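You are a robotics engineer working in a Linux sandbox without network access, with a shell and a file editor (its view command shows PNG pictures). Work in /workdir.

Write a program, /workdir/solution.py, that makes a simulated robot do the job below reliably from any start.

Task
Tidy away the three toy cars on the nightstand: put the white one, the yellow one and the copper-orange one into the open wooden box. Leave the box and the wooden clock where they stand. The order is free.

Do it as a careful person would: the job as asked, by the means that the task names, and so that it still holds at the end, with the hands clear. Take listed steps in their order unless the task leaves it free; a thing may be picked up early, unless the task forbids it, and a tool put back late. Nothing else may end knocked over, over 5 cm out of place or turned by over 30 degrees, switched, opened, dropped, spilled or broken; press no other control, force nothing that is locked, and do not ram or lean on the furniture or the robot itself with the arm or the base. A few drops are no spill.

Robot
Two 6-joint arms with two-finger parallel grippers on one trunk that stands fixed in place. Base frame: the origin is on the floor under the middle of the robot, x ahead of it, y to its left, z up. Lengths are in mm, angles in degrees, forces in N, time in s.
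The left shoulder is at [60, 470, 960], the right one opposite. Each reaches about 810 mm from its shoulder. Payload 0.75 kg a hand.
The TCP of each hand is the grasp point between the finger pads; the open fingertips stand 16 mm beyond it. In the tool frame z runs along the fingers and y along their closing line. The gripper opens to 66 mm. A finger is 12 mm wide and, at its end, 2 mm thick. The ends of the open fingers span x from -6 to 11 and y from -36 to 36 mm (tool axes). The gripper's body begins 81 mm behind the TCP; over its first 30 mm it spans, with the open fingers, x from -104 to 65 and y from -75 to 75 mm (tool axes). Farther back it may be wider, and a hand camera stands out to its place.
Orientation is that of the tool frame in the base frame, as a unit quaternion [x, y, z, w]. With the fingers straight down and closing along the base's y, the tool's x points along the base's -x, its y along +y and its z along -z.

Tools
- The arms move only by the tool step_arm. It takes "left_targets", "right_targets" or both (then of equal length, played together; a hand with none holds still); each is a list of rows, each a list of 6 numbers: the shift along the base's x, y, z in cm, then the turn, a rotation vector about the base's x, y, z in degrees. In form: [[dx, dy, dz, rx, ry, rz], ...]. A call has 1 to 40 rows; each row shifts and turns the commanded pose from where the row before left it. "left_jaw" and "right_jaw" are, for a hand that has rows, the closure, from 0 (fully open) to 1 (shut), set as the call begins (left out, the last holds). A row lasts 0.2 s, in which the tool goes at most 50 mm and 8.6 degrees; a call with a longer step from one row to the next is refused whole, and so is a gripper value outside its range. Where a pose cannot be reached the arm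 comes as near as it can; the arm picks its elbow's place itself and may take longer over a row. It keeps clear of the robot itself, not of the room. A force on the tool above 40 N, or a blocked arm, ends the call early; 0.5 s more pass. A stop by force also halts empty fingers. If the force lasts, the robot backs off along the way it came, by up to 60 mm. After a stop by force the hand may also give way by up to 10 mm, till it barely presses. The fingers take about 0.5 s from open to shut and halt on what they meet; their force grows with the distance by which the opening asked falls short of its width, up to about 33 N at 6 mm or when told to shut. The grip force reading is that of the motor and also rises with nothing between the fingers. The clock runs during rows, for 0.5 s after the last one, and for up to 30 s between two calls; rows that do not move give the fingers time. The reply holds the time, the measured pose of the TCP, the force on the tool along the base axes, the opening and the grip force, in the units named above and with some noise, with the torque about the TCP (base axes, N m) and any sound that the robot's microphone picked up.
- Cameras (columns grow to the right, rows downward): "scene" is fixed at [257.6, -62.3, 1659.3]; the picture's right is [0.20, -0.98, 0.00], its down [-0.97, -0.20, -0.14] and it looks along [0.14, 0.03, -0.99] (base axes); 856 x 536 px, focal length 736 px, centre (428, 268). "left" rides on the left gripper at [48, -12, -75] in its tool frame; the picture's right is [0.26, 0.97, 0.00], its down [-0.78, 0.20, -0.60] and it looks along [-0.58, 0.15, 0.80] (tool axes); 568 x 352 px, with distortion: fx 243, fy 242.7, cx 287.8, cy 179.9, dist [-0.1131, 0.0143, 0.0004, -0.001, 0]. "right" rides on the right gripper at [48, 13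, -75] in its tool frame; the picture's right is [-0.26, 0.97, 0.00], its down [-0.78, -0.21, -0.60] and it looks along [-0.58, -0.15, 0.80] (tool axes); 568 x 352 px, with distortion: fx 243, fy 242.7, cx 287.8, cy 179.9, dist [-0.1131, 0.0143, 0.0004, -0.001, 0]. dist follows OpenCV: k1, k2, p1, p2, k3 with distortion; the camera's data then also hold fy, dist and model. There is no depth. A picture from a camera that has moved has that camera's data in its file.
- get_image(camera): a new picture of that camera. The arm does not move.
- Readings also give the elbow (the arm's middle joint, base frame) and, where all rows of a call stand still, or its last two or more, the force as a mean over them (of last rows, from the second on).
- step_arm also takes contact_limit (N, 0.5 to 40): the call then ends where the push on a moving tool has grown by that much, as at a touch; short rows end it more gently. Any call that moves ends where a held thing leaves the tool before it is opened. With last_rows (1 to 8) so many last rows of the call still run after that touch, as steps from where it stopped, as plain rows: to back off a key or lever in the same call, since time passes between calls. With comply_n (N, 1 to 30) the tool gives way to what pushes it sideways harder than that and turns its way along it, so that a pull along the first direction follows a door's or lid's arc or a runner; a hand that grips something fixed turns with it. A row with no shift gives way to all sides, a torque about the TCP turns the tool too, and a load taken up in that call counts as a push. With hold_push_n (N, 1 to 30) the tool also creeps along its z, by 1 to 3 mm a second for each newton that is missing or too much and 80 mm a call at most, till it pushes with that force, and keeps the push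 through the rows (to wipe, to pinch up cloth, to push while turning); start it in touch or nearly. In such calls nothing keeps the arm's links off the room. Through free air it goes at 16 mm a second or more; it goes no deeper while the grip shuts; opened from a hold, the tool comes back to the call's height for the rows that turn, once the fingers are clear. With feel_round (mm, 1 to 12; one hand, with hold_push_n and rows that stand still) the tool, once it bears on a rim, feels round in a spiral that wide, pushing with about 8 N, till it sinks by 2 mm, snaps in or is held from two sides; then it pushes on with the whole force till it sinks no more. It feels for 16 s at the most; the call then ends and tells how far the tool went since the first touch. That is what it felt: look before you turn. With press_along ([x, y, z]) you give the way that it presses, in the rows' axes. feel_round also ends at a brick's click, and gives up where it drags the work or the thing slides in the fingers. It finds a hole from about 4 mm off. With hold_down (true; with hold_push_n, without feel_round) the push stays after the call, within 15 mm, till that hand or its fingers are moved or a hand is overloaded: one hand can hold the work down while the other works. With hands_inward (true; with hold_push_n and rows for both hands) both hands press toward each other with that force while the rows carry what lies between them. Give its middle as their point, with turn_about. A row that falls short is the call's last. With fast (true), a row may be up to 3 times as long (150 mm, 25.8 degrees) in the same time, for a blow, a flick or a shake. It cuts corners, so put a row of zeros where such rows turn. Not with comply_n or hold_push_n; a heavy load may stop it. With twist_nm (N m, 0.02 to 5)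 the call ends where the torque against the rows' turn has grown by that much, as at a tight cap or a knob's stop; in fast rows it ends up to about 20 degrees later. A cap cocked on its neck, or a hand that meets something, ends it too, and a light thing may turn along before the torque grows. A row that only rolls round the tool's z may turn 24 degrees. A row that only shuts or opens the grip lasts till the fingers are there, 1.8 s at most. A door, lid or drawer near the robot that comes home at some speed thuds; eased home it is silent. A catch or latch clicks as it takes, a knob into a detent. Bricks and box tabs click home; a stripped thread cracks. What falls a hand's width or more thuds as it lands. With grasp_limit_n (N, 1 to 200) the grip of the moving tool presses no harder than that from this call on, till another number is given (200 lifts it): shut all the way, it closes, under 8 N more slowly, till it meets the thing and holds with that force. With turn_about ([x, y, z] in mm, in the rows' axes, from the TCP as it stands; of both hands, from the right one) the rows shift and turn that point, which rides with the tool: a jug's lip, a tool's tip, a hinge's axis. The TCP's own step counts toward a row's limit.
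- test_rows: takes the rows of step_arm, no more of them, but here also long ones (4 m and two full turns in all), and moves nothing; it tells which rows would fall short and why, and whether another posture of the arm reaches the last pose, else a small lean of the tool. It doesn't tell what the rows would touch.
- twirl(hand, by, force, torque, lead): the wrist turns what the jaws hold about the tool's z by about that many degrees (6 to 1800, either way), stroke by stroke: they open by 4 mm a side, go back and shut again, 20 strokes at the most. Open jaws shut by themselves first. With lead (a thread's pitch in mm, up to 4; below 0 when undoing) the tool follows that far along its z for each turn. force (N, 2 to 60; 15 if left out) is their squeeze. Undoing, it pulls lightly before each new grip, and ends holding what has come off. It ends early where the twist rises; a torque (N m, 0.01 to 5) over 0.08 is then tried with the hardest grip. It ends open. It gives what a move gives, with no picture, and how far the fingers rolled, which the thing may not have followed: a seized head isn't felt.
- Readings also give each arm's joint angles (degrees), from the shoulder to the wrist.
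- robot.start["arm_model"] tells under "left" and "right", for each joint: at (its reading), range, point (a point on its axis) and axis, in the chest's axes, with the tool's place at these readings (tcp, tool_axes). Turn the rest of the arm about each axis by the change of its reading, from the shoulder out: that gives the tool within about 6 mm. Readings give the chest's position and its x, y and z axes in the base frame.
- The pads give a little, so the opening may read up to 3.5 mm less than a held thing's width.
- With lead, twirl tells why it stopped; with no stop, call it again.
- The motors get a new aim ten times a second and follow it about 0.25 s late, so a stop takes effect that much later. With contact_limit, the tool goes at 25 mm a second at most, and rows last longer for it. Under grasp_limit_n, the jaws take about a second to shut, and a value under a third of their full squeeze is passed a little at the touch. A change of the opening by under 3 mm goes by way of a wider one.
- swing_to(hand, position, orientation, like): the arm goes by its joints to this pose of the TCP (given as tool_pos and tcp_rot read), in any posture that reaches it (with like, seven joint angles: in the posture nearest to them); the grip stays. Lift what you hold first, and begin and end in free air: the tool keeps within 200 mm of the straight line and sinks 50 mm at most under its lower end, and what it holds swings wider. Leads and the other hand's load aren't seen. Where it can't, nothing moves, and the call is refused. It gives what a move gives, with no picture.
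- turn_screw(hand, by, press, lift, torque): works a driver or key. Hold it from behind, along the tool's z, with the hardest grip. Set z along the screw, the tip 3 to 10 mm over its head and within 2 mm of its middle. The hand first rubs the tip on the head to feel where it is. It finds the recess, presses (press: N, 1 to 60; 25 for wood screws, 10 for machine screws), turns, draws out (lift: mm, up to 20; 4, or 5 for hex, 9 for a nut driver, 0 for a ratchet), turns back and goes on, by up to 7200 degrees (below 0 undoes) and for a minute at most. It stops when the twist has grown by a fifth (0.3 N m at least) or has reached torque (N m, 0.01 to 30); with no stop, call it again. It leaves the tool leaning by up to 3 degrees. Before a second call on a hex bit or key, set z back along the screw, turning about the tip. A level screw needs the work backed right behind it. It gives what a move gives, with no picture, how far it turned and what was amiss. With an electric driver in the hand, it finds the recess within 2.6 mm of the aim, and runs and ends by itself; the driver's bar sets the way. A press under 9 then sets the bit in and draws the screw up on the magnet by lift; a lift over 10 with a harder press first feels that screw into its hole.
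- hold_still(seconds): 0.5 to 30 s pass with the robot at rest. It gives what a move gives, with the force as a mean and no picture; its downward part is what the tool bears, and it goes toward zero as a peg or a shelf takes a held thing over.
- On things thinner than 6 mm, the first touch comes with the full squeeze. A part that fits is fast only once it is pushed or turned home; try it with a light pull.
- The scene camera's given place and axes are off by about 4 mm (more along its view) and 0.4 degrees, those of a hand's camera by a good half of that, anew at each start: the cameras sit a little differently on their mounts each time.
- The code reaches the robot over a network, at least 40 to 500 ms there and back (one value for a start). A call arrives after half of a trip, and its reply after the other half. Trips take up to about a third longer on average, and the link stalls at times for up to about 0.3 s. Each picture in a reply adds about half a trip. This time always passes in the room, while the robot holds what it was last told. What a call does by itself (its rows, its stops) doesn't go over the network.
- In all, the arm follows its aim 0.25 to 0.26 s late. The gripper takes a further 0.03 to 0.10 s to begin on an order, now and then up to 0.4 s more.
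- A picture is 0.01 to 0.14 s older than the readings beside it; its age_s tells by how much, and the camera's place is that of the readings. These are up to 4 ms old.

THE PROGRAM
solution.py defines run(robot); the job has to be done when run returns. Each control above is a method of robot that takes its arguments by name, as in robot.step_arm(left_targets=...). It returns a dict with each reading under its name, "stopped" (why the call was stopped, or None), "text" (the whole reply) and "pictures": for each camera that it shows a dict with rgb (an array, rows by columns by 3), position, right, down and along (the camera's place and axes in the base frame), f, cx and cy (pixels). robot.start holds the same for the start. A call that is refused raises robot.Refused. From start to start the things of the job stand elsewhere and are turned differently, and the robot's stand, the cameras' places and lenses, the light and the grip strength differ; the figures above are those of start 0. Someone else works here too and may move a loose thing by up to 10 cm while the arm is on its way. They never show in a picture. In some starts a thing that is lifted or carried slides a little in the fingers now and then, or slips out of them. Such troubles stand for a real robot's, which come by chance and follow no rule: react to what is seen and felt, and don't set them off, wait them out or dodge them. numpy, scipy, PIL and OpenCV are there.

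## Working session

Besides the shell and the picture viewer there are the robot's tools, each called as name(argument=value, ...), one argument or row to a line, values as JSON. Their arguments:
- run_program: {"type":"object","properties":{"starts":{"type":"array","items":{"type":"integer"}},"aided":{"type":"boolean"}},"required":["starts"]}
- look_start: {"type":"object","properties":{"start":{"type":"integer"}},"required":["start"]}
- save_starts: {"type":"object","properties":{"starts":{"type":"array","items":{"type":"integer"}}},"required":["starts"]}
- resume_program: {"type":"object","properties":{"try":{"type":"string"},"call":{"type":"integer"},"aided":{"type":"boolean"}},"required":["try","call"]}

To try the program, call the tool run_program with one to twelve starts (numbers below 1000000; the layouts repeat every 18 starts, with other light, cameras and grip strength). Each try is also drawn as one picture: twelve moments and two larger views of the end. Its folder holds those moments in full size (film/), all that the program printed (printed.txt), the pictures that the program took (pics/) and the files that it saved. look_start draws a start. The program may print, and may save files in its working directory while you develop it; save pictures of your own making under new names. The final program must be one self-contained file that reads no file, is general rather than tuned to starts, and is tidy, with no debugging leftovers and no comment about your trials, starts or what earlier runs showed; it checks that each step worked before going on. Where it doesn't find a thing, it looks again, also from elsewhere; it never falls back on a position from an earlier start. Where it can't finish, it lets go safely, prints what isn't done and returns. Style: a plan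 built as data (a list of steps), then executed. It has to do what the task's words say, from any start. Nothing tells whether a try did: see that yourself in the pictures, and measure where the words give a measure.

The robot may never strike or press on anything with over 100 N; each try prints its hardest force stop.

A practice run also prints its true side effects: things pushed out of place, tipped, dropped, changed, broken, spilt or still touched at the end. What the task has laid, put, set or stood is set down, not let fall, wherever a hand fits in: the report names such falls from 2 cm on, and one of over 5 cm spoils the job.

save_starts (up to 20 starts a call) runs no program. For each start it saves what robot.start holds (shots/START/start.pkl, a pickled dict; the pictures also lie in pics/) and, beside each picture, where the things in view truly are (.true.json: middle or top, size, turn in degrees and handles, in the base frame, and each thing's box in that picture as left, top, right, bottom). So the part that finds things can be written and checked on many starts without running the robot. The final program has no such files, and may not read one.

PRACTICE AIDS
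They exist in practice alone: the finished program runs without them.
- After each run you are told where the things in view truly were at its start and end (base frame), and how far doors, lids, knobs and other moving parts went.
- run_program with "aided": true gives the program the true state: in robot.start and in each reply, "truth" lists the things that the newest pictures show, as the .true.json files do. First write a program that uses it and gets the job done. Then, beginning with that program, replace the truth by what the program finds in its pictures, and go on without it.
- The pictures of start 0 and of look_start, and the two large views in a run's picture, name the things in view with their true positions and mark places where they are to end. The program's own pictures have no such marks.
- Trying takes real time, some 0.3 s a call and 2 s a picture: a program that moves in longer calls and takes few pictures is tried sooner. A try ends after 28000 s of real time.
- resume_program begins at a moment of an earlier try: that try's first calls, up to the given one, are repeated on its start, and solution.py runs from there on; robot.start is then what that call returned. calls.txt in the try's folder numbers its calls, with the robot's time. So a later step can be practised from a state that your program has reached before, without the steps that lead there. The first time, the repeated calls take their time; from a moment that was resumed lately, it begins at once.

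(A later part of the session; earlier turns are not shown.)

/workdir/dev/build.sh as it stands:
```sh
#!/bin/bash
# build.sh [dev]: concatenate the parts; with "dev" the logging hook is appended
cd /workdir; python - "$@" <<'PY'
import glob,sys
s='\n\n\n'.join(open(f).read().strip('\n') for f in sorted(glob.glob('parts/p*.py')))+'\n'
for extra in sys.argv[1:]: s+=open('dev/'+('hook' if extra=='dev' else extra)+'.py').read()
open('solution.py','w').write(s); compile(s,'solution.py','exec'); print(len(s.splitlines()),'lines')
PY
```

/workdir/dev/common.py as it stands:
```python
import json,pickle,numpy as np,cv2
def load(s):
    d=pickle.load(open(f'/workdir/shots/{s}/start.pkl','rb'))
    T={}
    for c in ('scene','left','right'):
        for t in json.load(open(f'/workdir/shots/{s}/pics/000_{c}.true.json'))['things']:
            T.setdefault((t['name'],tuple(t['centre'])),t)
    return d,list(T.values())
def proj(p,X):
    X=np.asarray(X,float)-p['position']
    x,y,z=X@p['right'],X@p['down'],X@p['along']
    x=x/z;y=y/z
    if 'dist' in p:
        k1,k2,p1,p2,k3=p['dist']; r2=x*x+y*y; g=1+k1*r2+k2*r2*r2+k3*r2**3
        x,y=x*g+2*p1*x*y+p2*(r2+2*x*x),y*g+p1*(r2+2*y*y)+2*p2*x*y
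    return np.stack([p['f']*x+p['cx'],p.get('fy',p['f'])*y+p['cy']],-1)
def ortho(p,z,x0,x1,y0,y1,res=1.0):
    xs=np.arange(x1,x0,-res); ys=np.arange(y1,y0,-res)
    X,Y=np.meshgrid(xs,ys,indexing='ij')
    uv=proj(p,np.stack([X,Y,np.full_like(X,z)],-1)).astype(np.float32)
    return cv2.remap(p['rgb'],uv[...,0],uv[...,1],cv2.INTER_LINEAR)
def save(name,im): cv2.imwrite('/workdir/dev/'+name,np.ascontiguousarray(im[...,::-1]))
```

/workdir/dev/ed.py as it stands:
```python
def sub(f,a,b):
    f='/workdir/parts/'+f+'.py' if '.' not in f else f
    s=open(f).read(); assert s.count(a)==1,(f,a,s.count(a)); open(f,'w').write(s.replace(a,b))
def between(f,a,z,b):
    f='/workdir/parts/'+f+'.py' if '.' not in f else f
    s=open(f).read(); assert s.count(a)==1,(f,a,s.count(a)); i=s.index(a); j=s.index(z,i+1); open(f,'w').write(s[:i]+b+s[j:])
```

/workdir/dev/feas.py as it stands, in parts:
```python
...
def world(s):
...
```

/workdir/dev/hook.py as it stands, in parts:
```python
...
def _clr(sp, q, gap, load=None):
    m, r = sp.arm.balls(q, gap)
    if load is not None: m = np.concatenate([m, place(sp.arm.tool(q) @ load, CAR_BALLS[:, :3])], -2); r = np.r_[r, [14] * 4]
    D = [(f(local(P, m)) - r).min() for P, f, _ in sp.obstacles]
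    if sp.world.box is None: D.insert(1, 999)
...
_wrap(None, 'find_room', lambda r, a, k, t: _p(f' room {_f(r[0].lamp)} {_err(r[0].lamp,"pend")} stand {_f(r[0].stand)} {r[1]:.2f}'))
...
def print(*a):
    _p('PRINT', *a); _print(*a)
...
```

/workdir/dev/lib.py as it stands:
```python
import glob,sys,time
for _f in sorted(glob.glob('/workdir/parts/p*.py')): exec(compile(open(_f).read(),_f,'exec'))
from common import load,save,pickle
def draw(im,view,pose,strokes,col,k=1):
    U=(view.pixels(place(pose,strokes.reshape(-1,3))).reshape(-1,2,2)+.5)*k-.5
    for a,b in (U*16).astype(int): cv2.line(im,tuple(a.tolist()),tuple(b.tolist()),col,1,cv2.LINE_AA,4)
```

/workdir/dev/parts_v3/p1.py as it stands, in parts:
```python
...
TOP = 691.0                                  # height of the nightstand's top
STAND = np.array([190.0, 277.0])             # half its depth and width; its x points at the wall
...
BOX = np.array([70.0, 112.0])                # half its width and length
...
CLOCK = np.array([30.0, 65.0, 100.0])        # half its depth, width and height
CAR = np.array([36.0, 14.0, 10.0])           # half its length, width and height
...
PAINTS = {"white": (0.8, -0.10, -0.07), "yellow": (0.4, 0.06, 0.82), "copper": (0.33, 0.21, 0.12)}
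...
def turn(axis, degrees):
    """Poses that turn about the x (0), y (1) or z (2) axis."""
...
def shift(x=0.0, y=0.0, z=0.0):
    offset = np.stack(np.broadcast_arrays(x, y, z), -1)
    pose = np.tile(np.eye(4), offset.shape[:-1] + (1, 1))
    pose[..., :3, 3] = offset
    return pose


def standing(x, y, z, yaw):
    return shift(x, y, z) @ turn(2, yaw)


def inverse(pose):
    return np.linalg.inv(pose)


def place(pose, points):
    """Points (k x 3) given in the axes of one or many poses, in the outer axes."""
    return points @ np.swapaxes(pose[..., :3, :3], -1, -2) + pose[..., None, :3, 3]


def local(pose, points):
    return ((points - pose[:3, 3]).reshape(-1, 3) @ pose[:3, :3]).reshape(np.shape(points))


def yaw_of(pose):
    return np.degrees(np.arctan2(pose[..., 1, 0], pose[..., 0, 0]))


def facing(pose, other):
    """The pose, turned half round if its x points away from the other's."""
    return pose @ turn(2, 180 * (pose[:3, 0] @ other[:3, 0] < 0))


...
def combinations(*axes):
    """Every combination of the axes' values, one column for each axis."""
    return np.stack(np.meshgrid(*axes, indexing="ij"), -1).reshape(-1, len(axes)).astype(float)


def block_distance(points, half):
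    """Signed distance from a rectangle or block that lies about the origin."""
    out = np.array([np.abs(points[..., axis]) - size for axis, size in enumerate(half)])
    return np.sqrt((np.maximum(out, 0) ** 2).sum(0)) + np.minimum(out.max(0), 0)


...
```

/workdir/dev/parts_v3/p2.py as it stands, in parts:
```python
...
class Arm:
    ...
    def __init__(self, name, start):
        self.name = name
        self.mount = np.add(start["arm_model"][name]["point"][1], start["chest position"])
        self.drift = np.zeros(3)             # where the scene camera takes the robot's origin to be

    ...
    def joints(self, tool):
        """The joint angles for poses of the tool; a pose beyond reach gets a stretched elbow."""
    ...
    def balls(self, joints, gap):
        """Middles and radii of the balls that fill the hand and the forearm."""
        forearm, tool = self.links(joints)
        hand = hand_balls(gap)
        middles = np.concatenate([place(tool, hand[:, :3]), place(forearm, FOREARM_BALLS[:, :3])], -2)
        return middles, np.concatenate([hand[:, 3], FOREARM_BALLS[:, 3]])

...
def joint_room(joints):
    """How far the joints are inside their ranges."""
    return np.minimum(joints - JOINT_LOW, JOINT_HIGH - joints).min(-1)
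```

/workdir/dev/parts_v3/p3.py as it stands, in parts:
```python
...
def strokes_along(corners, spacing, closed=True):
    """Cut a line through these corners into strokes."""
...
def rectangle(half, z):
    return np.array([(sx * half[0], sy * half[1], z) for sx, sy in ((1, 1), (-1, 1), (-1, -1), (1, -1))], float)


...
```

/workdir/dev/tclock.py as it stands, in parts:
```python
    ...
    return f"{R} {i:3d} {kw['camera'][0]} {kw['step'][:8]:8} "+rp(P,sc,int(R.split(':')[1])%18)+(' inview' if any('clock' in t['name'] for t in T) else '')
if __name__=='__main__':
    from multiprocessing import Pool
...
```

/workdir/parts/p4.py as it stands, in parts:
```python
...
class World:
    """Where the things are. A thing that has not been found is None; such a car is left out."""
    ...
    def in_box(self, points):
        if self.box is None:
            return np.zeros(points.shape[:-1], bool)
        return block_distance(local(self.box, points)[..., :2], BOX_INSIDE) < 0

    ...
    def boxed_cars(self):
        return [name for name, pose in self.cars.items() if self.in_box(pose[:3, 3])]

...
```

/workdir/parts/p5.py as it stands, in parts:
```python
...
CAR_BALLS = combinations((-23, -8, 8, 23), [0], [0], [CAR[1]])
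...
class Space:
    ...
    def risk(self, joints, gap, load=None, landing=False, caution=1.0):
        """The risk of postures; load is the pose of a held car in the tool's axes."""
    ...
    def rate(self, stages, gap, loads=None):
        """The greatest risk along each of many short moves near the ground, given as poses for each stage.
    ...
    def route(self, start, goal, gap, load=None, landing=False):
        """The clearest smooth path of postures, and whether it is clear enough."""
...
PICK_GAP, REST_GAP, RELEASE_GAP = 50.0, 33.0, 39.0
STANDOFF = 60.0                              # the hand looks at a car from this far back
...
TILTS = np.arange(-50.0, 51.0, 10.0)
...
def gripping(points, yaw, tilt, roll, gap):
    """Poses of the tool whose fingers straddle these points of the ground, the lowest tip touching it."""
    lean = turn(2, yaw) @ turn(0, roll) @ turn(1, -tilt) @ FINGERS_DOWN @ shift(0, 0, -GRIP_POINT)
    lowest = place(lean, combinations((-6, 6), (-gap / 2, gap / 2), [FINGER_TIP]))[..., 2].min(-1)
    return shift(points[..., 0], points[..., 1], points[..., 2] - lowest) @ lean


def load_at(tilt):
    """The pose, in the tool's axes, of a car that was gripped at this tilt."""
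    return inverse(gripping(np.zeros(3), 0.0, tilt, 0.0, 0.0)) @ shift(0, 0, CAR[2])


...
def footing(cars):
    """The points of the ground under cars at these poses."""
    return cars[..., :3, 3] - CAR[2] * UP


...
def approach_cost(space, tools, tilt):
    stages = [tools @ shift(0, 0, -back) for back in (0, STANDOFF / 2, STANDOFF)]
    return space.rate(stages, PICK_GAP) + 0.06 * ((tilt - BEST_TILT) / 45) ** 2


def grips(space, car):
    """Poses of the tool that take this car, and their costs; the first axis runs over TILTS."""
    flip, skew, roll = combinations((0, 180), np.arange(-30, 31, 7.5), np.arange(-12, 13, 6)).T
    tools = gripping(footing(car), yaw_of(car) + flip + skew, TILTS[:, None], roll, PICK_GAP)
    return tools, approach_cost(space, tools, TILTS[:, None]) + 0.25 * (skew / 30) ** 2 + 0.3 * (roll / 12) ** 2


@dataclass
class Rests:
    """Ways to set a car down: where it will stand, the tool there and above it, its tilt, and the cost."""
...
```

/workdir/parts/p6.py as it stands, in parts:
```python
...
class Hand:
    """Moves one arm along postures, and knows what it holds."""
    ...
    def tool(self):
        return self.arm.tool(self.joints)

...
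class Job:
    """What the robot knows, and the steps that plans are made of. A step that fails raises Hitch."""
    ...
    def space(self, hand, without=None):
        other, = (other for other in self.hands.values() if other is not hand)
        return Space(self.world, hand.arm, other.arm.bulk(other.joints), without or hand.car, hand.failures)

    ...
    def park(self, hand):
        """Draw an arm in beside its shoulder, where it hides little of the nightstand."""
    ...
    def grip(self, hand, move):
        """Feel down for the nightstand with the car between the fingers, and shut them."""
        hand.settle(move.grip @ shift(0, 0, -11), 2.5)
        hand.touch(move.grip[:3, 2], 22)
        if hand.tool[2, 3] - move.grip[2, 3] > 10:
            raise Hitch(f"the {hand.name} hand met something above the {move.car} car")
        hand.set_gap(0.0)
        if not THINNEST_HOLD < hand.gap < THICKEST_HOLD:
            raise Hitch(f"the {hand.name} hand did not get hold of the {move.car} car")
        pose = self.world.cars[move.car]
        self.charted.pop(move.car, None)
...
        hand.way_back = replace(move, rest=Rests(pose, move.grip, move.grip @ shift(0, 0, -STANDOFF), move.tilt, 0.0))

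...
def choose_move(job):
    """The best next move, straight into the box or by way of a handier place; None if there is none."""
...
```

```bash
cd /workdir/dev && export OMP_NUM_THREADS=1 OPENBLAS_NUM_THREADS=1 && cat > tplan.py <<'E'
# tplan.py [-r] [-m SEED] layouts: dry run of the planner on the true world; -m moves one thing by up to 10 cm first
from lib import *
CLK={0:(603,-372),6:(668,-305),9:(699,173)}
def true_world(s):
    d,T=load(s); g=lambda n:[t for t in T+load((s+18)%36)[1] if n in t['name']]
    L=g('pend')[0]; B=g('box')[0]; K=g('clock'); K=K[0]['centre'] if K else CLK[s%18]
    St=standing(*L['centre'][:2],TOP,L['yaw']+90)@shift(-10,-49)
    w=World(standing(*L['centre'][:2],0,0),St,standing(*B['centre'][:2],TOP,B['yaw']),standing(*K[:2],TOP+100,L['yaw']+90))
    C=list({tuple(c['centre']):c for c in g('toy')}.values()); assert len(C)==3,(s,C)
    w.cars={n:standing(*c['centre'][:2],TOP+10,c['yaw']) for n,c in zip(PAINTS,C)}; w.rolls={n:0 for n in PAINTS}
    return d,w
def clr(sp,q,gap,load=None):
    m,r=sp.arm.balls(q,gap)
    if load is not None: m=np.concatenate([m,place(sp.arm.tool(q)@load,CAR_BALLS[:,:3])],-2); r=np.r_[r,[14]*4]
    D=[(f(local(P,m))-r).min() for P,f,_ in sp.obstacles]
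    return f"L{D[0]:.0f} B{D[1]:.0f} K{D[3]:.0f} C{min(D[6:-7]+[999]):.0f} o{min([D[2]]+D[4:6]+D[-7:]):.0f} J{joint_room(q).min():.0f}"
def disturb(w,rng,what):
    for _ in range(999):
        n=what or rng.choice(list(PAINTS)); a=rng.uniform(0,6.28); r=rng.uniform(50,100); P=shift(r*np.cos(a),r*np.sin(a))@(w.box if n=='box' else w.cars[n])@turn(2,rng.uniform(-30,30))
        pts=place(P,strokes_along(rectangle(BOX if n=='box' else CAR,0),8)[:,0])
        ok=block_distance(local(w.stand,pts),STAND).max()<-5 and block_distance(local(w.clock,pts),CLOCK[:2]).min()>15
        if n!='box': ok&=block_distance(local(w.box,pts),BOX).min()>15
        ok&=all(block_distance(local(c,pts),CAR[:2]).min()>15 and (n!='box' or block_distance(local(P,c[:3,3]),BOX)>0) for m,c in w.cars.items() if m!=n)
        if ok:
            if n=='box': w.box=P
            else: w.cars[n]=P
            return f'moved {n} to {P[:2,3].round()}'
def one(a):
    s,seed=a; d,w=true_world(s); job=Job(type('R',(),{'start':d})); job.world=w
    out=[f'=== {s} seed {seed} box {w.box[:2,3]} {yaw_of(w.box):.0f} '+(disturb(w,np.random.default_rng(seed*100+s),'box' if BOXMOVE else None) or '' if seed else '')]
    Hand.follow=lambda h,p,pace=0:(setattr(h,'aim',p[-1]),setattr(h,'joints',p[-1]))
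    for h in job.hands.values(): job.park(h)
    for it in range(8):
        if len(w.boxed_cars())==3: break
        t0=time.time(); m=choose_move(job)
        if m is None: out.append('  STUCK '+str({n:w.cars[n][:2,3].round().tolist() for n in w.cars if n not in w.boxed_cars()})); break
        h=job.hands[m.hand]; a=h.arm; sp=job.space(h,m.car); load=load_at(m.tilt); rest=m.rest; inb=w.in_box(rest.spots[:3,3])
        o=f"  {m.car[0]}{w.cars[m.car][:2,3].round().astype(int)} {m.hand[0]} {'BOX' if inb else 'rel'} {m.cost:.2f} {m.tilt:.0f}->{rest.tilts:.0f} at {(local(w.box,rest.spots[:3,3]) if inb else rest.spots[:3,3])[:2].round().astype(int)}"
        o+=' |grip '+clr(sp,a.joints(m.grip@shift(0,0,-np.arange(0,61,10.))),PICK_GAP)
        o+=' |rest '+clr(sp,a.joints(shift(0,0,np.array([0,12.]))@rest.tools),REST_GAP,load)
        if ROUTES:
          for tag,q0,q1,gap,ld,spp,lg in(('reach',h.aim,a.joints(m.grip@shift(0,0,-STANDOFF)),PICK_GAP,None,job.space(h),False),('carry',a.joints(shift(0,0,20)@m.grip),a.joints(rest.hovers),28,load,sp,False),('down',a.joints(rest.hovers),a.joints(shift(0,0,13)@rest.tools),28,load,sp,True)):
            p,ok=spp.route(q0,q1,gap,ld,lg); pk=spp.risk(p,gap,ld,lg).max()
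            if pk>.4: o+=f" |{tag} {'' if ok else 'BAD '}"+clr(spp,p,gap,ld)+f' {pk:.2f}'
        out.append(o); w.cars[m.car]=rest.spots
    return '\n'.join(out)
ROUTES='-r' in sys.argv; BOXMOVE='-b' in sys.argv
if __name__=='__main__':
    from multiprocessing import Pool
    A=[a for a in sys.argv[1:] if a not in('-r','-b')]; seeds=[0]
    if '-m' in A: i=A.index('-m'); seeds=[int(x) for x in A[i+1].split(',')]; del A[i:i+2]
    for o in Pool(2).imap(one,[(int(a),sd) for sd in seeds for a in A or range(18)]): print(o,flush=True)
E
time python tplan.py -r | tee out/plan0.txt
```

```text
=== 0 seed 0 box [ 441. -136.] 80 
  c[ 486 -292] r BOX 0.35 -30->-25 at [ 13 -53] |grip L155 B62 K31 C260 o157 J13 |rest L33 B12 K84 C124 o157 J12
  w[396  11] r BOX 0.28 -10->-14 at [ 7 -2] |grip L74 B16 K294 C72 o86 J6 |rest L37 B18 K121 C11 o172 J20
  y[485  61] l rel 0.24 -10->-10 at [365  39] |grip L108 B74 K326 C114 o169 J6 |rest L133 B55 K330 C109 o126 J12
  y[365  39] r BOX 0.07 -10->-12 at [ 3 50] |grip L89 B31 K324 C99 o62 J5 |rest L47 B19 K170 C10 o131 J23
=== 1 seed 0 box [ 370. -206.] 20 
  c[ 337 -470] r BOX 0.18 10->9 at [  2 -55] |grip L179 B71 K173 C369 o72 J6 |rest L45 B14 K149 C176 o119 J10
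  w[353 -10] r BOX 0.12 -10->-11 at [-2 -7] |grip L77 B31 K346 C57 o27 J10 |rest L45 B20 K201 C11 o52 J10
  y[444   5] l rel 0.21 -20->-20 at [315 -11] |grip L158 B70 K329 C178 o148 J8 |rest L161 B59 K356 C166 o70 J13
  y[315 -11] r BOX 0.06 -10->-10 at [-3 44] |grip L78 B46 K348 C155 o61 J4 |rest L45 B16 K236 C11 o34 J14
=== 2 seed 0 box [ 403. -182.] -73 
  c[ 356 -424] r BOX 0.21 -20->-22 at [-9  1] |grip L173 B113 K37 C356 o56 J31 |rest L37 B15 K58 C116 o144 J20
  y[411   5] r BOX 0.20 -30->-23 at [-3 53] |grip L67 B33 K256 C29 o47 J12 |rest L23 B12 K29 C7 o131 J20
  w[353  71] r BOX 0.16 20->17 at [-11 -56] |grip L104 B113 K340 C151 o52 J3 |rest L30 B12 K124 C12 o85 J26
=== 3 seed 0 box [ 388. -157.] -102 
  c[ 472 -368] r BOX 0.44 -20->-16 at [-2 -6] |grip L68 B19 K21 C234 o141 J19 |rest L34 B20 K127 C100 o119 J16
  y[430  48] l rel 0.39 -10->-10 at [340  39] |grip L94 B96 K305 C11 o95 J4 |rest L113 B63 K320 C23 o99 J12
  y[340  39] r BOX 0.13 10->14 at [ -7 -58] |grip L74 B47 K327 C26 o60 J6 |rest L40 B15 K182 C8 o85 J24
  w[420  -7] r BOX 0.15 -20->-24 at [-6 55] |grip L47 B26 K273 C70 o65 J5 |rest L27 B12 K140 C10 o102 J13
=== 4 seed 0 box [ 497. -205.] 81 
  c[ 361 -384] r BOX 0.17 -20->-17 at [-2 55] |grip L179 B103 K138 C304 o101 J16 |rest L30 B14 K108 C140 o136 J24
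  w[314 -33] r BOX 0.22 10->16 at [-5  9] |grip L79 B64 K321 C128 o36 J15 |rest L28 B10 K72 C9 o84 J17
  y[492  70] l rel 0.24 -20->-20 at [340 -61] |grip L95 B121 K347 C169 o136 J7 |rest L116 B51 K334 C102 o67 J9
  y[340 -61] r BOX 0.08 -20->-20 at [  2 -44] |grip L62 B63 K334 C115 o64 J6 |rest L37 B15 K45 C9 o56 J17
=== 5 seed 0 box [ 414. -141.] 95 
  c[ 437 -394] r BOX 0.40 -30->-31 at [ 13 -49] |grip L175 B143 K127 C377 o90 J4 |rest L22 B11 K82 C96 o120 J18
  w[300  39] r BOX 0.32 10->14 at [ 0 51] |grip L89 B54 K339 C113 o28 J11 |rest L34 B14 K160 C52 o105 J20
  y[466  46] l rel 0.30 -20->-20 at [365  39] |grip L140 B87 K297 C110 o143 J4 |rest L127 B74 K301 C113 o140 J10
  y[365  39] r BOX 0.14 -20->-21 at [5 1] |grip L64 B24 K297 C89 o41 J10 |rest L26 B16 K128 C8 o140 J12
=== 6 seed 0 box [ 418. -136.] 104 
  w[393   9] r BOX 0.33 -10->-12 at [-2  4] |grip L59 B18 K274 C99 o90 J6 |rest L47 B17 K165 C136 o146 J21
  y[516  77] l rel 0.28 -20->-20 at [365  39] |grip L137 B71 K299 C141 o160 J8 |rest L141 B66 K313 C117 o140 J10
  y[365  39] r BOX 0.12 -10->-5 at [ 0 55] |grip L89 B47 K315 C96 o62 J5 |rest L53 B13 K208 C8 o108 J23
  c[ 574 -287] r BOX 0.67 -30->-25 at [  9 -50] |grip L133 B91 K17 C141 o89 J15 |rest L27 B15 K123 C10 o169 J18
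=== 7 seed 0 box [ 514. -128.] -16 
  w[354 -84] r BOX 0.74 -30->-37 at [18 -5] |grip L83 B62 K279 C132 o63 J4 |rest L25 B5 K121 C115 o95 J14
  c[ 521 -307] r BOX 0.58 -20->-22 at [-24 -47] |grip L91 B24 K30 C120 o104 J1 |rest L17 B6 K42 C4 o85 J13
  y[518  57] l rel 0.45 -20->-20 at [415  39] |grip L146 B35 K305 C150 o86 J6 |rest L106 B48 K288 C125 o86 J8
  y[415  39] r BOX 0.29 30->37 at [-15  55] |grip L78 B48 K293 C124 o86 J6 |rest L24 B11 K78 C11 o69 J7
=== 8 seed 0 box [ 432. -162.] 116 
  c[ 478 -415] r BOX 0.29 10->12 at [ 7 48] |grip L121 B101 K56 C370 o79 J13 |rest L33 B13 K136 C177 o126 J20
  w[319  64] r BOX 0.50 10->20 at [-15  -6] |grip L106 B119 K331 C158 o35 J3 |rest L24 B14 K95 C9 o149 J13
  y[561  46] l rel 0.75 -30->-30 at [415  39] |grip L119 B51 K256 C169 o82 J2 |rest L124 B55 K280 C104 o75 J7
  y[415  39] r BOX 0.33 -30->-32 at [ 13 -63] |grip L78 B55 K280 C104 o47 J6 |rest L24 B10 K40 C5 o94 J14multiprocessing.pool.RemoteTraceback: 
"""
Traceback (most recent call last):
  File "/workdir/dev/tplan.py", line 29, in one
    s,seed=a; d,w=true_world(s); job=Job(type('R',(),{'start':d})); job.world=w
                  ~~~~~~~~~~^^^
  File "/workdir/dev/tplan.py", line 9, in true_world
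    C=list({tuple(c['centre']):c for c in g('toy')}.values()); assert len(C)==3,(s,C)
                                                                      ^^^^^^^^^
AssertionError: (9, [{'name': 'toy car', 'centre': [254.0, 357.0, 703.0], 'size': [72.0, 28.0, 16.0], 'yaw': -141.0, 'tilt': 0, 'foot_top_z': [695.0, 711.0], 'box': [379, 141, 432, 167]}, {'name': 'toy car', 'centre': [412.0, 409.0, 703.0], 'size': [72.0, 28.0, 16.0], 'yaw': -148.0, 'tilt': 0, 'foot_top_z': [695.0, 711.0], 'box': [320, 421, 375, 450]}, {'name': 'toy car', 'centre': [588.0, 70.0, 703.0], 'size': [72.0, 28.0, 16.0], 'yaw': -152.0, 'tilt': 0, 'foot_top_z': [695.0, 711.0], 'box': [491, 448, 552, 472]}, {'name': 'toy car', 'centre': [411.0, 409.0, 703.0], 'size': [72.0, 28.0, 16.0], 'yaw': -148.0, 'tilt': 0, 'foot_top_z': [695.0, 711.0], 'box': [495, 166, 550, 188]}])
"""

The above exception was the direct cause of the following exception:

Traceback (most recent call last):
  File "/workdir/dev/tplan.py", line 52, in <module>
    for o in Pool(2).imap(one,[(int(a),sd) for sd in seeds for a in A or range(18)]): print(o,flush=True)
             ~~~~~~~~~~~~^^^^^^^^^^^^^^^^^^^^^^^^^^^^^^^^^^^^^^^^^^^^^^^^^^^^^^^^^^^
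AssertionError: (9, [{'name': 'toy car', 'centre': [254.0, 357.0, 703.0], 'size': [72.0, 28.0, 16.0], 'yaw': -141.0, 'tilt': 0, 'foot_top_z': [695.0, 711.0], 'box': [379, 141, 432, 167]}, {'name': 'toy car', 'centre': [412.0, 409.0, 703.0], 'size': [72.0, 28.0, 16.0], 'yaw': -148.0, 'tilt': 0, 'foot_top_z': [695.0, 711.0], 'box': [320, 421, 375, 450]}, {'name': 'toy car', 'centre': [588.0, 70.0, 703.0], 'size': [72.0, 28.0, 16.0], 'yaw': -152.0, 'tilt': 0, 'foot_top_z': [695.0, 711.0], 'box': [491, 448, 552, 472]}, {'name': 'toy car', 'centre': [411.0, 409.0, 703.0], 'size': [72.0, 28.0, 16.0], 'yaw': -148.0, 'tilt': 0, 'foot_top_z': [695.0, 711.0], 'box': [495, 166, 550, 188]}])

real	3m51.145s
user	7m27.033s
sys	0m4.860s
```

```bash
cd /workdir/dev && export OMP_NUM_THREADS=1 OPENBLAS_NUM_THREADS=1 && python - <<'E'
from ed import *
sub('tplan.py',"C=list({tuple(c['centre']):c for c in g('toy')}.values());","C=g('toy'); C=[c for i,c in enumerate(C) if all(np.hypot(*np.subtract(c['centre'],o['centre'])[:2])>8 for o in C[:i])];")
E
time python tplan.py -r 9 10 11 12 13 14 15 16 17 | tee out/plan1.txt; ./build.sh dev
```

```text
=== 9 seed 0 box [439. 202.] 101 
  w[254 357] l BOX 0.64 -20->-23 at [24 41] |grip L48 B72 K312 C48 o29 J11 |rest L35 B12 K202 C139 o66 J26
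  y[412 409] l BOX 0.68 -30->-31 at [-25  29] |grip L26 B56 K256 C100 o49 J9 |rest L36 B9 K181 C2 o68 J3
  c[588  70] l BOX 2.19 30->41 at [ 22 -45] |grip L2 B3 K61 C75 o163 J1 |rest L18 B8 K131 C7 o131 J17 |reach L2 B28 K77 C42 o60 J4 1.38 |carry L6 B23 K61 C58 o104 J4 0.94
=== 10 seed 0 box [ 344. -190.] 0 
  w[329  24] r BOX 0.20 0->-5 at [ -3 -56] |grip L52 B45 K324 C58 o63 J4 |rest L67 B16 K151 C76 o33 J21
  y[457  41] l rel 0.26 -20->-20 at [315  14] |grip L128 B82 K323 C245 o130 J4 |rest L124 B60 K320 C213 o90 J13
  y[315  14] r BOX 0.10 0->-2 at [ 2 48] |grip L57 B40 K315 C194 o63 J8 |rest L44 B19 K191 C57 o41 J20
  c[ 479 -284] r BOX 0.31 10->8 at [ 5 -5] |grip L59 B10 K19 C62 o97 J13 |rest L66 B19 K162 C11 o80 J13
=== 11 seed 0 box [ 402. -223.] 81 
  w[304   5] r BOX 0.14 0->-2 at [-1 46] |grip L63 B81 K325 C86 o37 J10 |rest L58 B19 K121 C113 o91 J18
  y[464  31] l rel 0.43 -10->-10 at [314 -16] |grip L96 B150 K303 C200 o114 J3 |rest L121 B81 K315 C132 o50 J13
  y[314 -16] r BOX 0.19 -10->-9 at [ 2 -7] |grip L62 B81 K315 C138 o50 J6 |rest L50 B23 K73 C11 o137 J13
  c[ 472 -346] r BOX 0.57 -30->-18 at [  3 -57] |grip L150 B14 K37 C69 o119 J4 |rest L56 B12 K28 C7 o142 J10
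=== 12 seed 0 box [455. -85.] 76 
  c[ 464 -313] r BOX 0.68 30->35 at [-23 -14] |grip L62 B63 K79 C249 o147 J16 |rest L42 B12 K156 C76 o123 J6
  w[390  80] l BOX 0.43 20->24 at [ 1 47] |grip L134 B25 K335 C62 o87 J14 |rest L83 B7 K223 C7 o142 J0
  y[492  51] l rel 0.80 10->10 at [315  39] |grip L72 B19 K256 C72 o88 J2 |rest L153 B21 K312 C78 o49 J20
  y[315  39] r rel 0.50 0->0 at [ 415 -411] |grip L69 B24 K292 C67 o63 J2 |rest L154 B187 K109 C215 o117 J14
  y[ 415 -411] r BOX 0.33 30->38 at [ 22 -58] |grip L119 B161 K132 C190 o101 J13 |rest L30 B11 K143 C12 o109 J12
=== 13 seed 0 box [460. -86.] -94 
  c[ 479 -428] r BOX 0.65 -20->-25 at [  0 -54] |grip L189 B240 K72 C408 o38 J20 |rest L12 B7 K161 C58 o142 J18
  w[327  43] r rel 0.69 -10->-10 at [ 365 -361] |grip L31 B14 K267 C33 o75 J4 |rest L146 B166 K139 C210 o111 J14
  w[ 365 -361] r BOX 0.48 30->29 at [23  0] |grip L165 B184 K108 C222 o95 J18 |rest L28 B11 K161 C7 o137 J8
  y[432  40] l rel 0.64 -20->-20 at [315  39] |grip L145 B26 K314 C63 o140 J5 |rest L190 B30 K376 C83 o42 J7
  y[315  39] r rel 0.45 0->0 at [ 415 -411] |grip L69 B27 K313 C82 o48 J2 |rest L154 B186 K109 C219 o117 J14
  y[ 415 -411] r BOX 0.28 30->39 at [-20  56] |grip L119 B157 K130 C193 o101 J13 |rest L31 B10 K151 C10 o107 J9
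=== 14 seed 0 box [ 333. -225.] -171 
  c[ 482 -426] r BOX 0.20 -10->-8 at [-9 56] |grip L157 B54 K53 C216 o64 J5 |rest L61 B17 K156 C112 o101 J29
  w[486  -4] l rel 0.30 -30->-30 at [315  14] |grip L145 B116 K335 C98 o104 J3 |rest L139 B90 K375 C150 o103 J11
  w[315  14] r BOX 0.10 0->0 at [2 3] |grip L57 B67 K370 C164 o63 J8 |rest L78 B23 K189 C12 o75 J15
  y[ 514 -141] r BOX 0.36 40->39 at [ -2 -56] |grip L26 B16 K189 C82 o123 J4 |rest L97 B8 K205 C7 o63 J15
=== 15 seed 0 box [425. -86.] 112 
  w[378  67] r BOX 0.43 -20->-22 at [ 1 10] |grip L75 B27 K304 C104 o40 J3 |rest L33 B11 K197 C126 o123 J11
  c[ 522 -266] r BOX 0.30 -20->-23 at [-11  56] |grip L47 B58 K31 C108 o105 J6 |rest L32 B9 K214 C4 o101 J11
  y[541  58] l rel 0.78 20->20 at [365  39] |grip L135 B12 K267 C122 o48 J4 |rest L147 B30 K309 C73 o83 J16
  y[365  39] r BOX 0.21 30->34 at [-14 -52] |grip L128 B28 K322 C68 o43 J4 |rest L30 B12 K157 C7 o125 J14
=== 16 seed 0 box [ 424. -164.] 5 
  w[361  68] r BOX 0.32 -20->-15 at [-5 -6] |grip L64 B42 K322 C70 o54 J4 |rest L33 B13 K142 C111 o91 J12
  c[ 455 -346] r BOX 0.27 0->8 at [  7 -55] |grip L84 B22 K27 C111 o142 J22 |rest L28 B13 K87 C6 o131 J22
  y[498  45] l rel 0.35 -20->-20 at [365  39] |grip L81 B35 K286 C144 o130 J4 |rest L127 B59 K323 C169 o140 J10
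  y[365  39] r BOX 0.18 -20->-20 at [-1 43] |grip L64 B26 K305 C128 o41 J10 |rest L24 B12 K184 C10 o84 J21
=== 17 seed 0 box [ 374. -148.] -76 
  c[ 445 -299] r BOX 0.32 -10->-13 at [ 2 -5] |grip L86 B47 K32 C269 o150 J9 |rest L47 B19 K129 C134 o98 J11
  w[339  64] r BOX 0.16 20->25 at [ 2 55] |grip L107 B69 K344 C46 o40 J6 |rest L36 B14 K141 C10 o124 J10
  y[430  44] l rel 0.28 -10->-10 at [315 -11] |grip L96 B65 K318 C137 o143 J6 |rest L122 B42 K316 C79 o51 J13
  y[315 -11] r BOX 0.13 -10->-9 at [ -3 -57] |grip L62 B43 K316 C90 o51 J5 |rest L37 B12 K192 C8 o62 J25
1710 lines
real	4m11.214s
user	7m20.134s
sys	0m4.953s
```

```bash
cd /workdir/dev && export OMP_NUM_THREADS=1 OPENBLAS_NUM_THREADS=1 && cat > tgrip.py <<'E'
from tplan import *
d,w=true_world(9); job=Job(type('R',(),{'start':d})); job.world=w
Hand.follow=lambda h,p,pace=0:(setattr(h,'aim',p[-1]),setattr(h,'joints',p[-1]))
for h in job.hands.values(): job.park(h)
n=min(w.cars,key=lambda n:abs(w.cars[n][0,3]-588)); car=w.cars[n]
for hn,h in job.hands.items():
  sp=job.space(h,n)
  for gap,sk,ro,tl in((50,30,12,50),(50,30,18,50),(50,30,24,50),(58,38,12,50),(64,45,12,50),(64,45,18,50),(64,53,12,60),(50,30,12,70)):
    R=combinations((0,180),np.linspace(-sk,sk,13),np.linspace(-ro,ro,7),np.arange(-tl,tl+1,5),(-16,0,16)); flip,skew,roll,tilt,sl=R.T
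    tools=gripping(footing(car@shift(sl)),yaw_of(car)+flip+skew,tilt,roll,gap)
    c=sp.rate([tools@shift(0,0,-b) for b in (0,30,60)],gap)
    for m in (sl==0,sl!=0):
        i=np.where(m,c,np.inf).argmin()
        print(hn,gap,sk,ro,tl,f'{c[i]:.2f}',R[i],clr(sp,h.arm.joints(tools[i]@shift(0,0,-np.arange(0,61,10.))),gap),h.arm.joints(tools[i]).round())
E
python tgrip.py
```

```text
left 50 30 12 50 0.71 [180. -25.  -8.  35.   0.] L18 B3 K76 C261 o158 J1 [-43.  67.  53.  36.  35. -74.]
left 50 30 12 50 0.29 [180. -30.  -4.  35.  16.] L23 B8 K97 C265 o159 J1 [-45.  66.  54.  37.  36. -70.]
left 50 30 18 50 0.67 [180. -30.  -6.  35.   0.] L15 B3 K78 C261 o161 J1 [-43.  67.  54.  34.  33. -67.]
left 50 30 18 50 0.26 [180.  -5. -18.  30.  16.] L25 B11 K77 C268 o157 J1 [-45.  67.  52.  36.  39. -97.]
left 50 30 24 50 0.53 [180.   5. -24.  25.   0.] L14 B6 K53 C264 o160 J1 [ -43.   67.   51.   32.   37. -103.]
left 50 30 24 50 0.20 [180.   5. -24.  30.  16.] L30 B11 K80 C269 o156 J1 [ -46.   67.   53.   42.   39. -114.]
left 58 38 12 50 0.35 [180. -38.   4.  40.   0.] L24 B8 K90 C265 o156 J0 [-45.  67.  55.  47.  34. -67.]
left 58 38 12 50 0.18 [180. -38.   4.  40.  16.] L30 B11 K105 C267 o158 J1 [-46.  66.  57.  49.  34. -71.]
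left 64 45 12 50 0.17 [180. -45.  12.  45.   0.] L28 B12 K87 C264 o153 J1 [-46.  66.  60.  63.  32. -73.]
left 64 45 12 50 0.10 [180. -45.  12.  45.  16.] L34 B15 K102 C266 o143 J2 [-47.  65.  62.  65.  32. -76.]
left 64 45 18 50 0.17 [180. -45.  12.  45.   0.] L28 B12 K87 C264 o153 J1 [-46.  66.  60.  63.  32. -73.]
left 64 45 18 50 0.10 [180. -45.  12.  45.  16.] L34 B15 K102 C266 o143 J2 [-47.  65.  62.  65.  32. -76.]
left 64 53 12 60 0.18 [180.         -44.16666667  12.          45.           0.        ] L29 B13 K87 C265 o152 J1 [-46.  66.  59.  63.  32. -73.]
left 64 53 12 60 0.09 [180.         -44.16666667  12.          45.          16.        ] L35 B15 K102 C267 o142 J2 [-47.  66.  61.  64.  33. -76.]
left 50 30 12 70 0.71 [180. -25.  -8.  35.   0.] L18 B3 K76 C261 o158 J1 [-43.  67.  53.  36.  35. -74.]
left 50 30 12 70 0.29 [180. -30.  -4.  35.  16.] L23 B8 K97 C265 o159 J1 [-45.  66.  54.  37.  36. -70.]
right 50 30 12 50 inf [  0. -30. -12. -50. -16.] L174 B34 K134 C285 o34 J-22 [ 54.  90.  11. -47.  50. -96.]
right 50 30 12 50 inf [  0. -30. -12. -50. -16.] L174 B34 K134 C285 o34 J-22 [ 54.  90.  11. -47.  50. -96.]
right 50 30 18 50 inf [  0. -30. -18. -50. -16.] L173 B28 K124 C285 o34 J-22 [ 53.  90.  11. -47.  45. -92.]
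right 50 30 18 50 inf [  0. -30. -18. -50. -16.] L173 B28 K124 C285 o34 J-22 [ 53.  90.  11. -47.  45. -92.]
right 50 30 24 50 inf [  0. -30. -24. -50. -16.] L174 B29 K115 C285 o34 J-23 [ 53.  90.  11. -47.  40. -88.]
right 50 30 24 50 inf [  0. -30. -24. -50. -16.] L174 B29 K115 C285 o34 J-23 [ 53.  90.  11. -47.  40. -88.]
right 58 38 12 50 inf [  0. -38. -12. -50. -16.] L168 B26 K145 C279 o32 J-22 [ 55.  89.  11. -50.  57. -89.]
right 58 38 12 50 inf [  0. -38. -12. -50. -16.] L168 B26 K145 C279 o32 J-22 [ 55.  89.  11. -50.  57. -89.]
right 64 45 12 50 inf [  0. -45. -12. -50. -16.] L164 B23 K157 C274 o32 J-21 [ 56.  89.  11. -51.  63. -84.]
right 64 45 12 50 inf [  0. -45. -12. -50. -16.] L164 B23 K157 C274 o32 J-21 [ 56.  89.  11. -51.  63. -84.]
right 64 45 18 50 inf [  0. -45. -18. -50. -16.] L167 B14 K146 C269 o31 J-22 [ 56.  89.  11. -52.  59. -79.]
right 64 45 18 50 inf [  0. -45. -18. -50. -16.] L167 B14 K146 C269 o31 J-22 [ 56.  89.  11. -52.  59. -79.]
right 64 53 12 60 inf [  0. -53. -12. -60. -16.] L183 B23 K183 C268 o17 J-23 [ 58.  91.  11. -63.  73. -72.]
right 64 53 12 60 inf [  0. -53. -12. -60. -16.] L183 B23 K183 C268 o17 J-23 [ 58.  91.  11. -63.  73. -72.]
right 50 30 12 70 inf [  0. -30. -12. -70. -16.] L214 B8 K139 C263 o-3 J-27 [ 57.  95.  11. -78.  52. -72.]
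right 50 30 12 70 inf [  0. -30. -12. -70. -16.] L214 B8 K139 C263 o-3 J-27 [ 57.  95.  11. -78.  52. -72.]
```

```bash
cd /workdir/dev && export OMP_NUM_THREADS=1 OPENBLAS_NUM_THREADS=1 && python - <<'E'
from ed import *
between('p5','def grips(space, car):','@dataclass\nclass Rests','''def grips(space, car):
    """Poses of the tool that take this car, and their costs; the first axis runs over TILTS."""
    flip, skew, roll, slide = combinations((0, 180), np.arange(-30, 31, 7.5), np.arange(-12, 13, 6), (-15, 0, 15)).T
    tools = gripping(footing(car @ shift(slide)), yaw_of(car) + flip + skew, TILTS[:, None], roll, PICK_GAP)
    awkward = 0.25 * (skew / 30) ** 2 + 0.3 * (roll / 12) ** 2 + 0.25 * (slide / 15) ** 2
    return tools, approach_cost(space, tools, TILTS[:, None]) + awkward


''')
sub('p6','''        pose = self.world.cars[move.car]
        self.charted.pop(move.car, None)
        hand.car, hand.load = move.car, facing(load_at(move.tilt), inverse(move.grip) @ pose)
''','''        pose, level = self.world.cars[move.car], load_at(move.tilt)
        seen = inverse(move.grip) @ pose
        self.charted.pop(move.car, None)
        hand.car, hand.load = move.car, facing(level @ shift(local(level, seen[:3, 3])[0]), seen)
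''')
from common import load
print(load(0)[0]['arm_model']['right']['range'])
E
time python tplan.py -r 9 7 | tee out/plan1.txt
```

```text
[[-175.0, 175.0], [-104.0, 70.0], [0.0, 0.0], [2.0, 178.0], [-175.0, 175.0], [-105.0, 126.0], [-175.0, 175.0]]
=== 9 seed 0 box [439. 202.] 101 
  w[254 357] l BOX 0.64 -20->-23 at [24 41] |grip L48 B72 K312 C48 o29 J11 |rest L35 B12 K202 C139 o66 J26
  y[412 409] l BOX 0.68 -30->-31 at [-25  29] |grip L26 B56 K256 C100 o49 J9 |rest L36 B9 K181 C2 o68 J3
  c[588  70] l BOX 1.24 40->43 at [ 19 -43] |grip L34 B6 K103 C59 o151 J0 |rest L21 B7 K130 C5 o121 J17
=== 7 seed 0 box [ 514. -128.] -16 
  w[354 -84] r BOX 0.74 -30->-37 at [18 -5] |grip L83 B62 K279 C132 o63 J4 |rest L25 B5 K121 C115 o95 J14
  c[ 521 -307] r BOX 0.58 -20->-22 at [-24 -47] |grip L91 B24 K30 C120 o104 J1 |rest L17 B6 K42 C4 o85 J13
  y[518  57] l rel 0.45 -20->-20 at [415  39] |grip L146 B35 K305 C150 o86 J6 |rest L106 B48 K288 C125 o86 J8
  y[415  39] r BOX 0.29 30->37 at [-15  55] |grip L78 B48 K293 C124 o86 J6 |rest L24 B11 K78 C11 o69 J7
real	0m51.090s
user	1m21.638s
sys	0m1.017s
```

```bash
cd /workdir/dev && export OMP_NUM_THREADS=1 OPENBLAS_NUM_THREADS=1 && ./build.sh dev && sed -i 's/for o in Pool(2).imap(one,\[(int(a),sd)/for o in Pool(int(os.environ.get("NP",2))).imap(one,[(int(a),sd)/; s/^from lib import \*/from lib import *\nimport os/' tplan.py && (NP=1 nohup nice python tplan.py -m 1,2,3 > out/plan_moved.txt 2>&1 &)
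```

```text
1712 lines
```

run_program(
  starts=[27,12,15,16],
  aided=true,
)

```text
start 27: the program ran to its end; ended at 465 s after 198 calls; force stops 0; side effects: none; picture: runs/009_start27/film.png
truly, at the start (base frame, mm): toy car middle [254.0, 357.0, 703.0], turned -141.0 degrees; wooden box middle [439.0, 202.0, 724.0], turned 101.0 degrees; toy car middle [411.0, 409.0, 703.0], turned -148.0 degrees; toy car middle [588.0, 70.0, 703.0], turned -152.0 degrees; cage pendant middle [459.0, 276.0, 1248.0], turned -45.0 degrees; front wheel middle [569.0, 60.0, 697.0], turned to 0.0 degrees (shut 0.0, open 360.0); front wheel middle [237.0, 344.0, 697.0], turned to 0.0 degrees (shut 0.0, open 360.0); rear wheel middle [270.0, 370.0, 697.0], turned to 0.0 degrees (shut 0.0, open 360.0); rear wheel middle [606.0, 80.0, 697.0], turned to 0.0 degrees (shut 0.0, open 360.0); front wheel middle [394.0, 398.0, 697.0], turned to -0.0 degrees (shut 0.0, open 360.0)
truly, at the end (base frame, mm): toy car middle [363.0, 264.0, 711.0], turned 17.0 degrees; wooden box middle [425.0, 249.0, 724.0], turned 101.0 degrees; toy car middle [376.0, 219.0, 711.0], turned -3.0 degrees; toy car middle [452.0, 261.0, 707.0], turned 12.0 degrees; cage pendant middle [459.0, 276.0, 1248.0], turned -45.0 degrees; front wheel middle [383.0, 270.0, 705.0], turned to 10.7 degrees (shut 0.0, open 360.0); rear wheel middle [343.0, 258.0, 705.0], turned to -1.5 degrees (shut 0.0, open 360.0); rear wheel middle [431.0, 257.0, 713.0], turned to 38.8 degrees (shut 0.0, open 360.0); rear wheel middle [355.0, 220.0, 705.0], turned to 9.6 degrees (shut 0.0, open 360.0); star cushion middle [527.0, -683.0, 755.0]; front wheel middle [473.0, 266.0, 712.0], turned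 to 182.6 degrees (shut 0.0, open 360.0); front wheel middle [397.0, 218.0, 705.0], turned to -8.8 degrees (shut 0.0, open 360.0)
truly, parts that move: front wheel turns from 0 (shut) to 360 (open) degrees: 0 at the start, -0.9 to 0 on the way, -0.9 at the end; front wheel turns from 0 (shut) to 360 (open) degrees: 0 at the start, 0 to 0 on the way, 0 at the end; rear wheel turns from 0 (shut) to 360 (open) degrees: 0 at the start, 0 to 0 on the way, 0 at the end; rear wheel turns from 0 (shut) to 360 (open) degrees: 0 at the start, 0 to 0 on the way, 0 at the end; front wheel turns from 0 (shut) to 360 (open) degrees: -0 at the start, -0 to -0 on the way, -0 at the end; rear wheel turns from 0 (shut) to 360 (open) degrees: -0 at the start, -0 to -0 on the way, -0 at the end; top nightstand drawer slides from 0 (shut) to 250 (open) mm: -0 at the start, -0 to -0 on the way, -0 at the end; middle nightstand drawer slides from 0 (shut) to 250 (open) mm: 0 at the start, 0 to 0 on the way, 0 at the end
Trouble: the box is not where it should be
Trouble: the yellow car did not come to stand where it should
Trouble: the yellow car did not come to stand where it should
Trouble: the yellow car is not where it should be
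All three cars are in the box.

start 12: the program ran to its end; ended at 466 s after 205 calls; force stops 0; side effects: none; picture: runs/009_start12/film.png
truly, at the start (base frame, mm): toy car middle [390.0, 80.0, 703.0], turned -15.0 degrees; wooden box middle [455.0, -85.0, 724.0], turned 76.0 degrees; toy car middle [492.0, 51.0, 703.0], turned -154.0 degrees; toy car middle [464.0, -313.0, 703.0], turned 149.0 degrees; wooden clock middle [616.0, -324.0, 791.0], turned -90.0 degrees; rear wheel middle [482.0, -324.0, 697.0], turned to 0.0 degrees (shut 0.0, open 360.0); front wheel middle [446.0, -302.0, 697.0], turned to 0.0 degrees (shut 0.0, open 360.0); rear wheel middle [370.0, 86.0, 697.0], turned to 0.0 degrees (shut 0.0, open 360.0); front wheel middle [410.0, 74.0, 697.0], turned to 0.0 degrees (shut 0.0, open 360.0); front wheel middle [473.0, 42.0, 697.0], turned to -0.0 degrees (shut 0.0, open 360.0); cage pendant middle [470.0, -130.0, 1248.0], turned -90.0 degrees; rear wheel middle [511.0, 60.0, 697.0], turned to -0.0 degrees (shut 0.0, open 360.0)
truly, at the end (base frame, mm): toy car middle [414.0, -99.0, 711.0], turned 148.0 degrees; wooden box middle [454.0, -87.0, 724.0], turned 77.0 degrees; toy car middle [513.0, -94.0, 711.0], turned 150.0 degrees; toy car middle [425.0, -53.0, 711.0], turned 175.0 degrees; wooden clock middle [616.0, -324.0, 791.0], turned -90.0 degrees
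truly, parts that move: rear wheel turns from 0 (shut) to 360 (open) degrees: 0 at the start, 0 to 0 on the way, 0 at the end; front wheel turns from 0 (shut) to 360 (open) degrees: 0 at the start, 0 to 0 on the way, 0 at the end; rear wheel turns from 0 (shut) to 360 (open) degrees: 0 at the start, 0 to 0 on the way, 0 at the end; front wheel turns from 0 (shut) to 360 (open) degrees: 0 at the start, 0 to 0 on the way, 0 at the end; front wheel turns from 0 (shut) to 360 (open) degrees: -0 at the start, -0 to -0 on the way, -0 at the end; rear wheel turns from 0 (shut) to 360 (open) degrees: -0 at the start, -0 to -0 on the way, -0 at the end; top nightstand drawer slides from 0 (shut) to 250 (open) mm: -0 at the start, -0 to -0 on the way, -0 at the end; middle nightstand drawer slides from 0 (shut) to 250 (open) mm: 0 at the start, 0 to 0 on the way, 0 at the end
Trouble: the copper car is not where it should be
All three cars are in the box.

start 15: the program ran to its end; ended at 400 s after 153 calls; force stops 0; side effects: none; picture: runs/009_start15/film.png
truly, at the start (base frame, mm): toy car middle [378.0, 67.0, 703.0], turned 30.0 degrees; wooden box middle [425.0, -86.0, 724.0], turned 112.0 degrees; toy car middle [541.0, 58.0, 703.0], turned -8.0 degrees; toy car middle [522.0, -266.0, 703.0], turned -172.0 degrees; wooden clock middle [616.0, -312.0, 791.0], turned -90.0 degrees; front wheel middle [501.0, -269.0, 697.0], turned to 0.0 degrees (shut 0.0, open 360.0); rear wheel middle [543.0, -263.0, 697.0], turned to 0.0 degrees (shut 0.0, open 360.0); cage pendant middle [470.0, -130.0, 1248.0], turned -90.0 degrees; rear wheel middle [360.0, 56.0, 697.0], turned to 0.0 degrees (shut 0.0, open 360.0); front wheel middle [396.0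, 78.0, 697.0], turned to 0.0 degrees (shut 0.0, open 360.0)
truly, at the end (base frame, mm): toy car middle [368.0, -110.0, 711.0], turned 111.0 degrees; wooden box middle [425.0, -86.0, 724.0], turned 112.0 degrees; toy car middle [478.0, -82.0, 711.0], turned 1.0 degrees; toy car middle [415.0, -98.0, 711.0], turned 110.0 degrees; wooden clock middle [616.0, -312.0, 791.0], turned -90.0 degrees; rear wheel middle [375.0, -129.0, 705.0], turned to -17.1 degrees (shut 0.0, open 360.0); cage pendant middle [470.0, -130.0, 1248.0], turned -90.0 degrees; rear wheel middle [422.0, -118.0, 705.0], turned to -11.4 degrees (shut 0.0, open 360.0)
truly, parts that move: front wheel turns from 0 (shut) to 360 (open) degrees: 0 at the start, 0 to 0 on the way, 0 at the end; rear wheel turns from 0 (shut) to 360 (open) degrees: 0 at the start, 0 to 0 on the way, 0 at the end; rear wheel turns from 0 (shut) to 360 (open) degrees: 0 at the start, 0 to 0 on the way, 0 at the end; front wheel turns from 0 (shut) to 360 (open) degrees: 0 at the start, 0 to 0 on the way, 0 at the end; front wheel turns from 0 (shut) to 360 (open) degrees: -0 at the start, -0 to -0 on the way, -0 at the end; top nightstand drawer slides from 0 (shut) to 250 (open) mm: -0 at the start, -0 to -0 on the way, -0 at the end; middle nightstand drawer slides from 0 (shut) to 250 (open) mm: 0 at the start, 0 to 0 on the way, 0 at the end; rear wheel turns from 0 (shut) to 360 (open) degrees: 1.1 at the start, 1.1 to 1.1 on the way, 1.1 at the end
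All three cars are in the box.

start 16: the program ran to its end; ended at 496 s after 188 calls; force stops 0; side effects: none; picture: runs/009_start16/film.png
truly, at the start (base frame, mm): toy car middle [361.0, 68.0, 703.0], turned -122.0 degrees; wooden box middle [424.0, -164.0, 724.0], turned 5.0 degrees; toy car middle [498.0, 45.0, 703.0], turned 6.0 degrees; toy car middle [455.0, -346.0, 703.0], turned -41.0 degrees; wooden clock middle [575.0, -372.0, 791.0], turned -90.0 degrees; rear wheel middle [439.0, -332.0, 697.0], turned to 0.0 degrees (shut 0.0, open 360.0); front wheel middle [471.0, -360.0, 697.0], turned to 0.0 degrees (shut 0.0, open 360.0); front wheel middle [350.0, 50.0, 697.0], turned to 0.0 degrees (shut 0.0, open 360.0); rear wheel middle [372.0, 86.0, 697.0], turned to 0.0 degrees (shut 0.0, open 360.0); cage pendant middle [470.0, -130.0, 1248.0], turned -90.0 degrees; rear wheel middle [477.0, 43.0, 697.0], turned to -0.0 degrees (shut 0.0, open 360.0); front wheel middle [519.0, 47.0, 697.0], turned to -0.0 degrees (shut 0.0, open 360.0); top nightstand drawer middle [417.0, -179.0, 523.0], slid to -0.0 (shut 0.0, open 250.0)
truly, at the end (base frame, mm): toy car middle [429.0, -168.0, 711.0], turned -171.0 degrees; wooden box middle [424.0, -164.0, 724.0], turned 5.0 degrees; toy car middle [419.0, -116.0, 711.0], turned 178.0 degrees; toy car middle [431.0, -215.0, 711.0], turned -173.0 degrees; wooden clock middle [575.0, -372.0, 791.0], turned -90.0 degrees; front wheel middle [410.0, -217.0, 705.0], turned to 2.5 degrees (shut 0.0, open 360.0); rear wheel middle [452.0, -213.0, 705.0], turned to 25.6 degrees (shut 0.0, open 360.0); front wheel middle [408.0, -172.0, 705.0], turned to -23.1 degrees (shut 0.0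, open 360.0); rear wheel middle [450.0, -165.0, 705.0], turned to 17.4 degrees (shut 0.0, open 360.0); front wheel middle [398.0, -115.0, 705.0], turned to 145.0 degrees (shut 0.0, open 360.0); cage pendant middle [470.0, -130.0, 1248.0], turned -90.0 degrees
truly, parts that move: rear wheel turns from 0 (shut) to 360 (open) degrees: 0 at the start, 0 to 0 on the way, 0 at the end; front wheel turns from 0 (shut) to 360 (open) degrees: 0 at the start, 0 to 0 on the way, 0 at the end; front wheel turns from 0 (shut) to 360 (open) degrees: 0 at the start, 0 to 0 on the way, 0 at the end; rear wheel turns from 0 (shut) to 360 (open) degrees: 0 at the start, 0 to 0 on the way, 0 at the end; rear wheel turns from 0 (shut) to 360 (open) degrees: -0 at the start, -0 to -0 on the way, -0 at the end; front wheel turns from 0 (shut) to 360 (open) degrees: -0 at the start, -0 to -0 on the way, -0 at the end; top nightstand drawer slides from 0 (shut) to 250 (open) mm: -0 at the start, -0 to -0 on the way, -0 at the end; middle nightstand drawer slides from 0 (shut) to 250 (open) mm: 0 at the start, 0 to 0 on the way, 0 at the end
Trouble: the copper car slipped out of the fingers
All three cars are in the box.
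```

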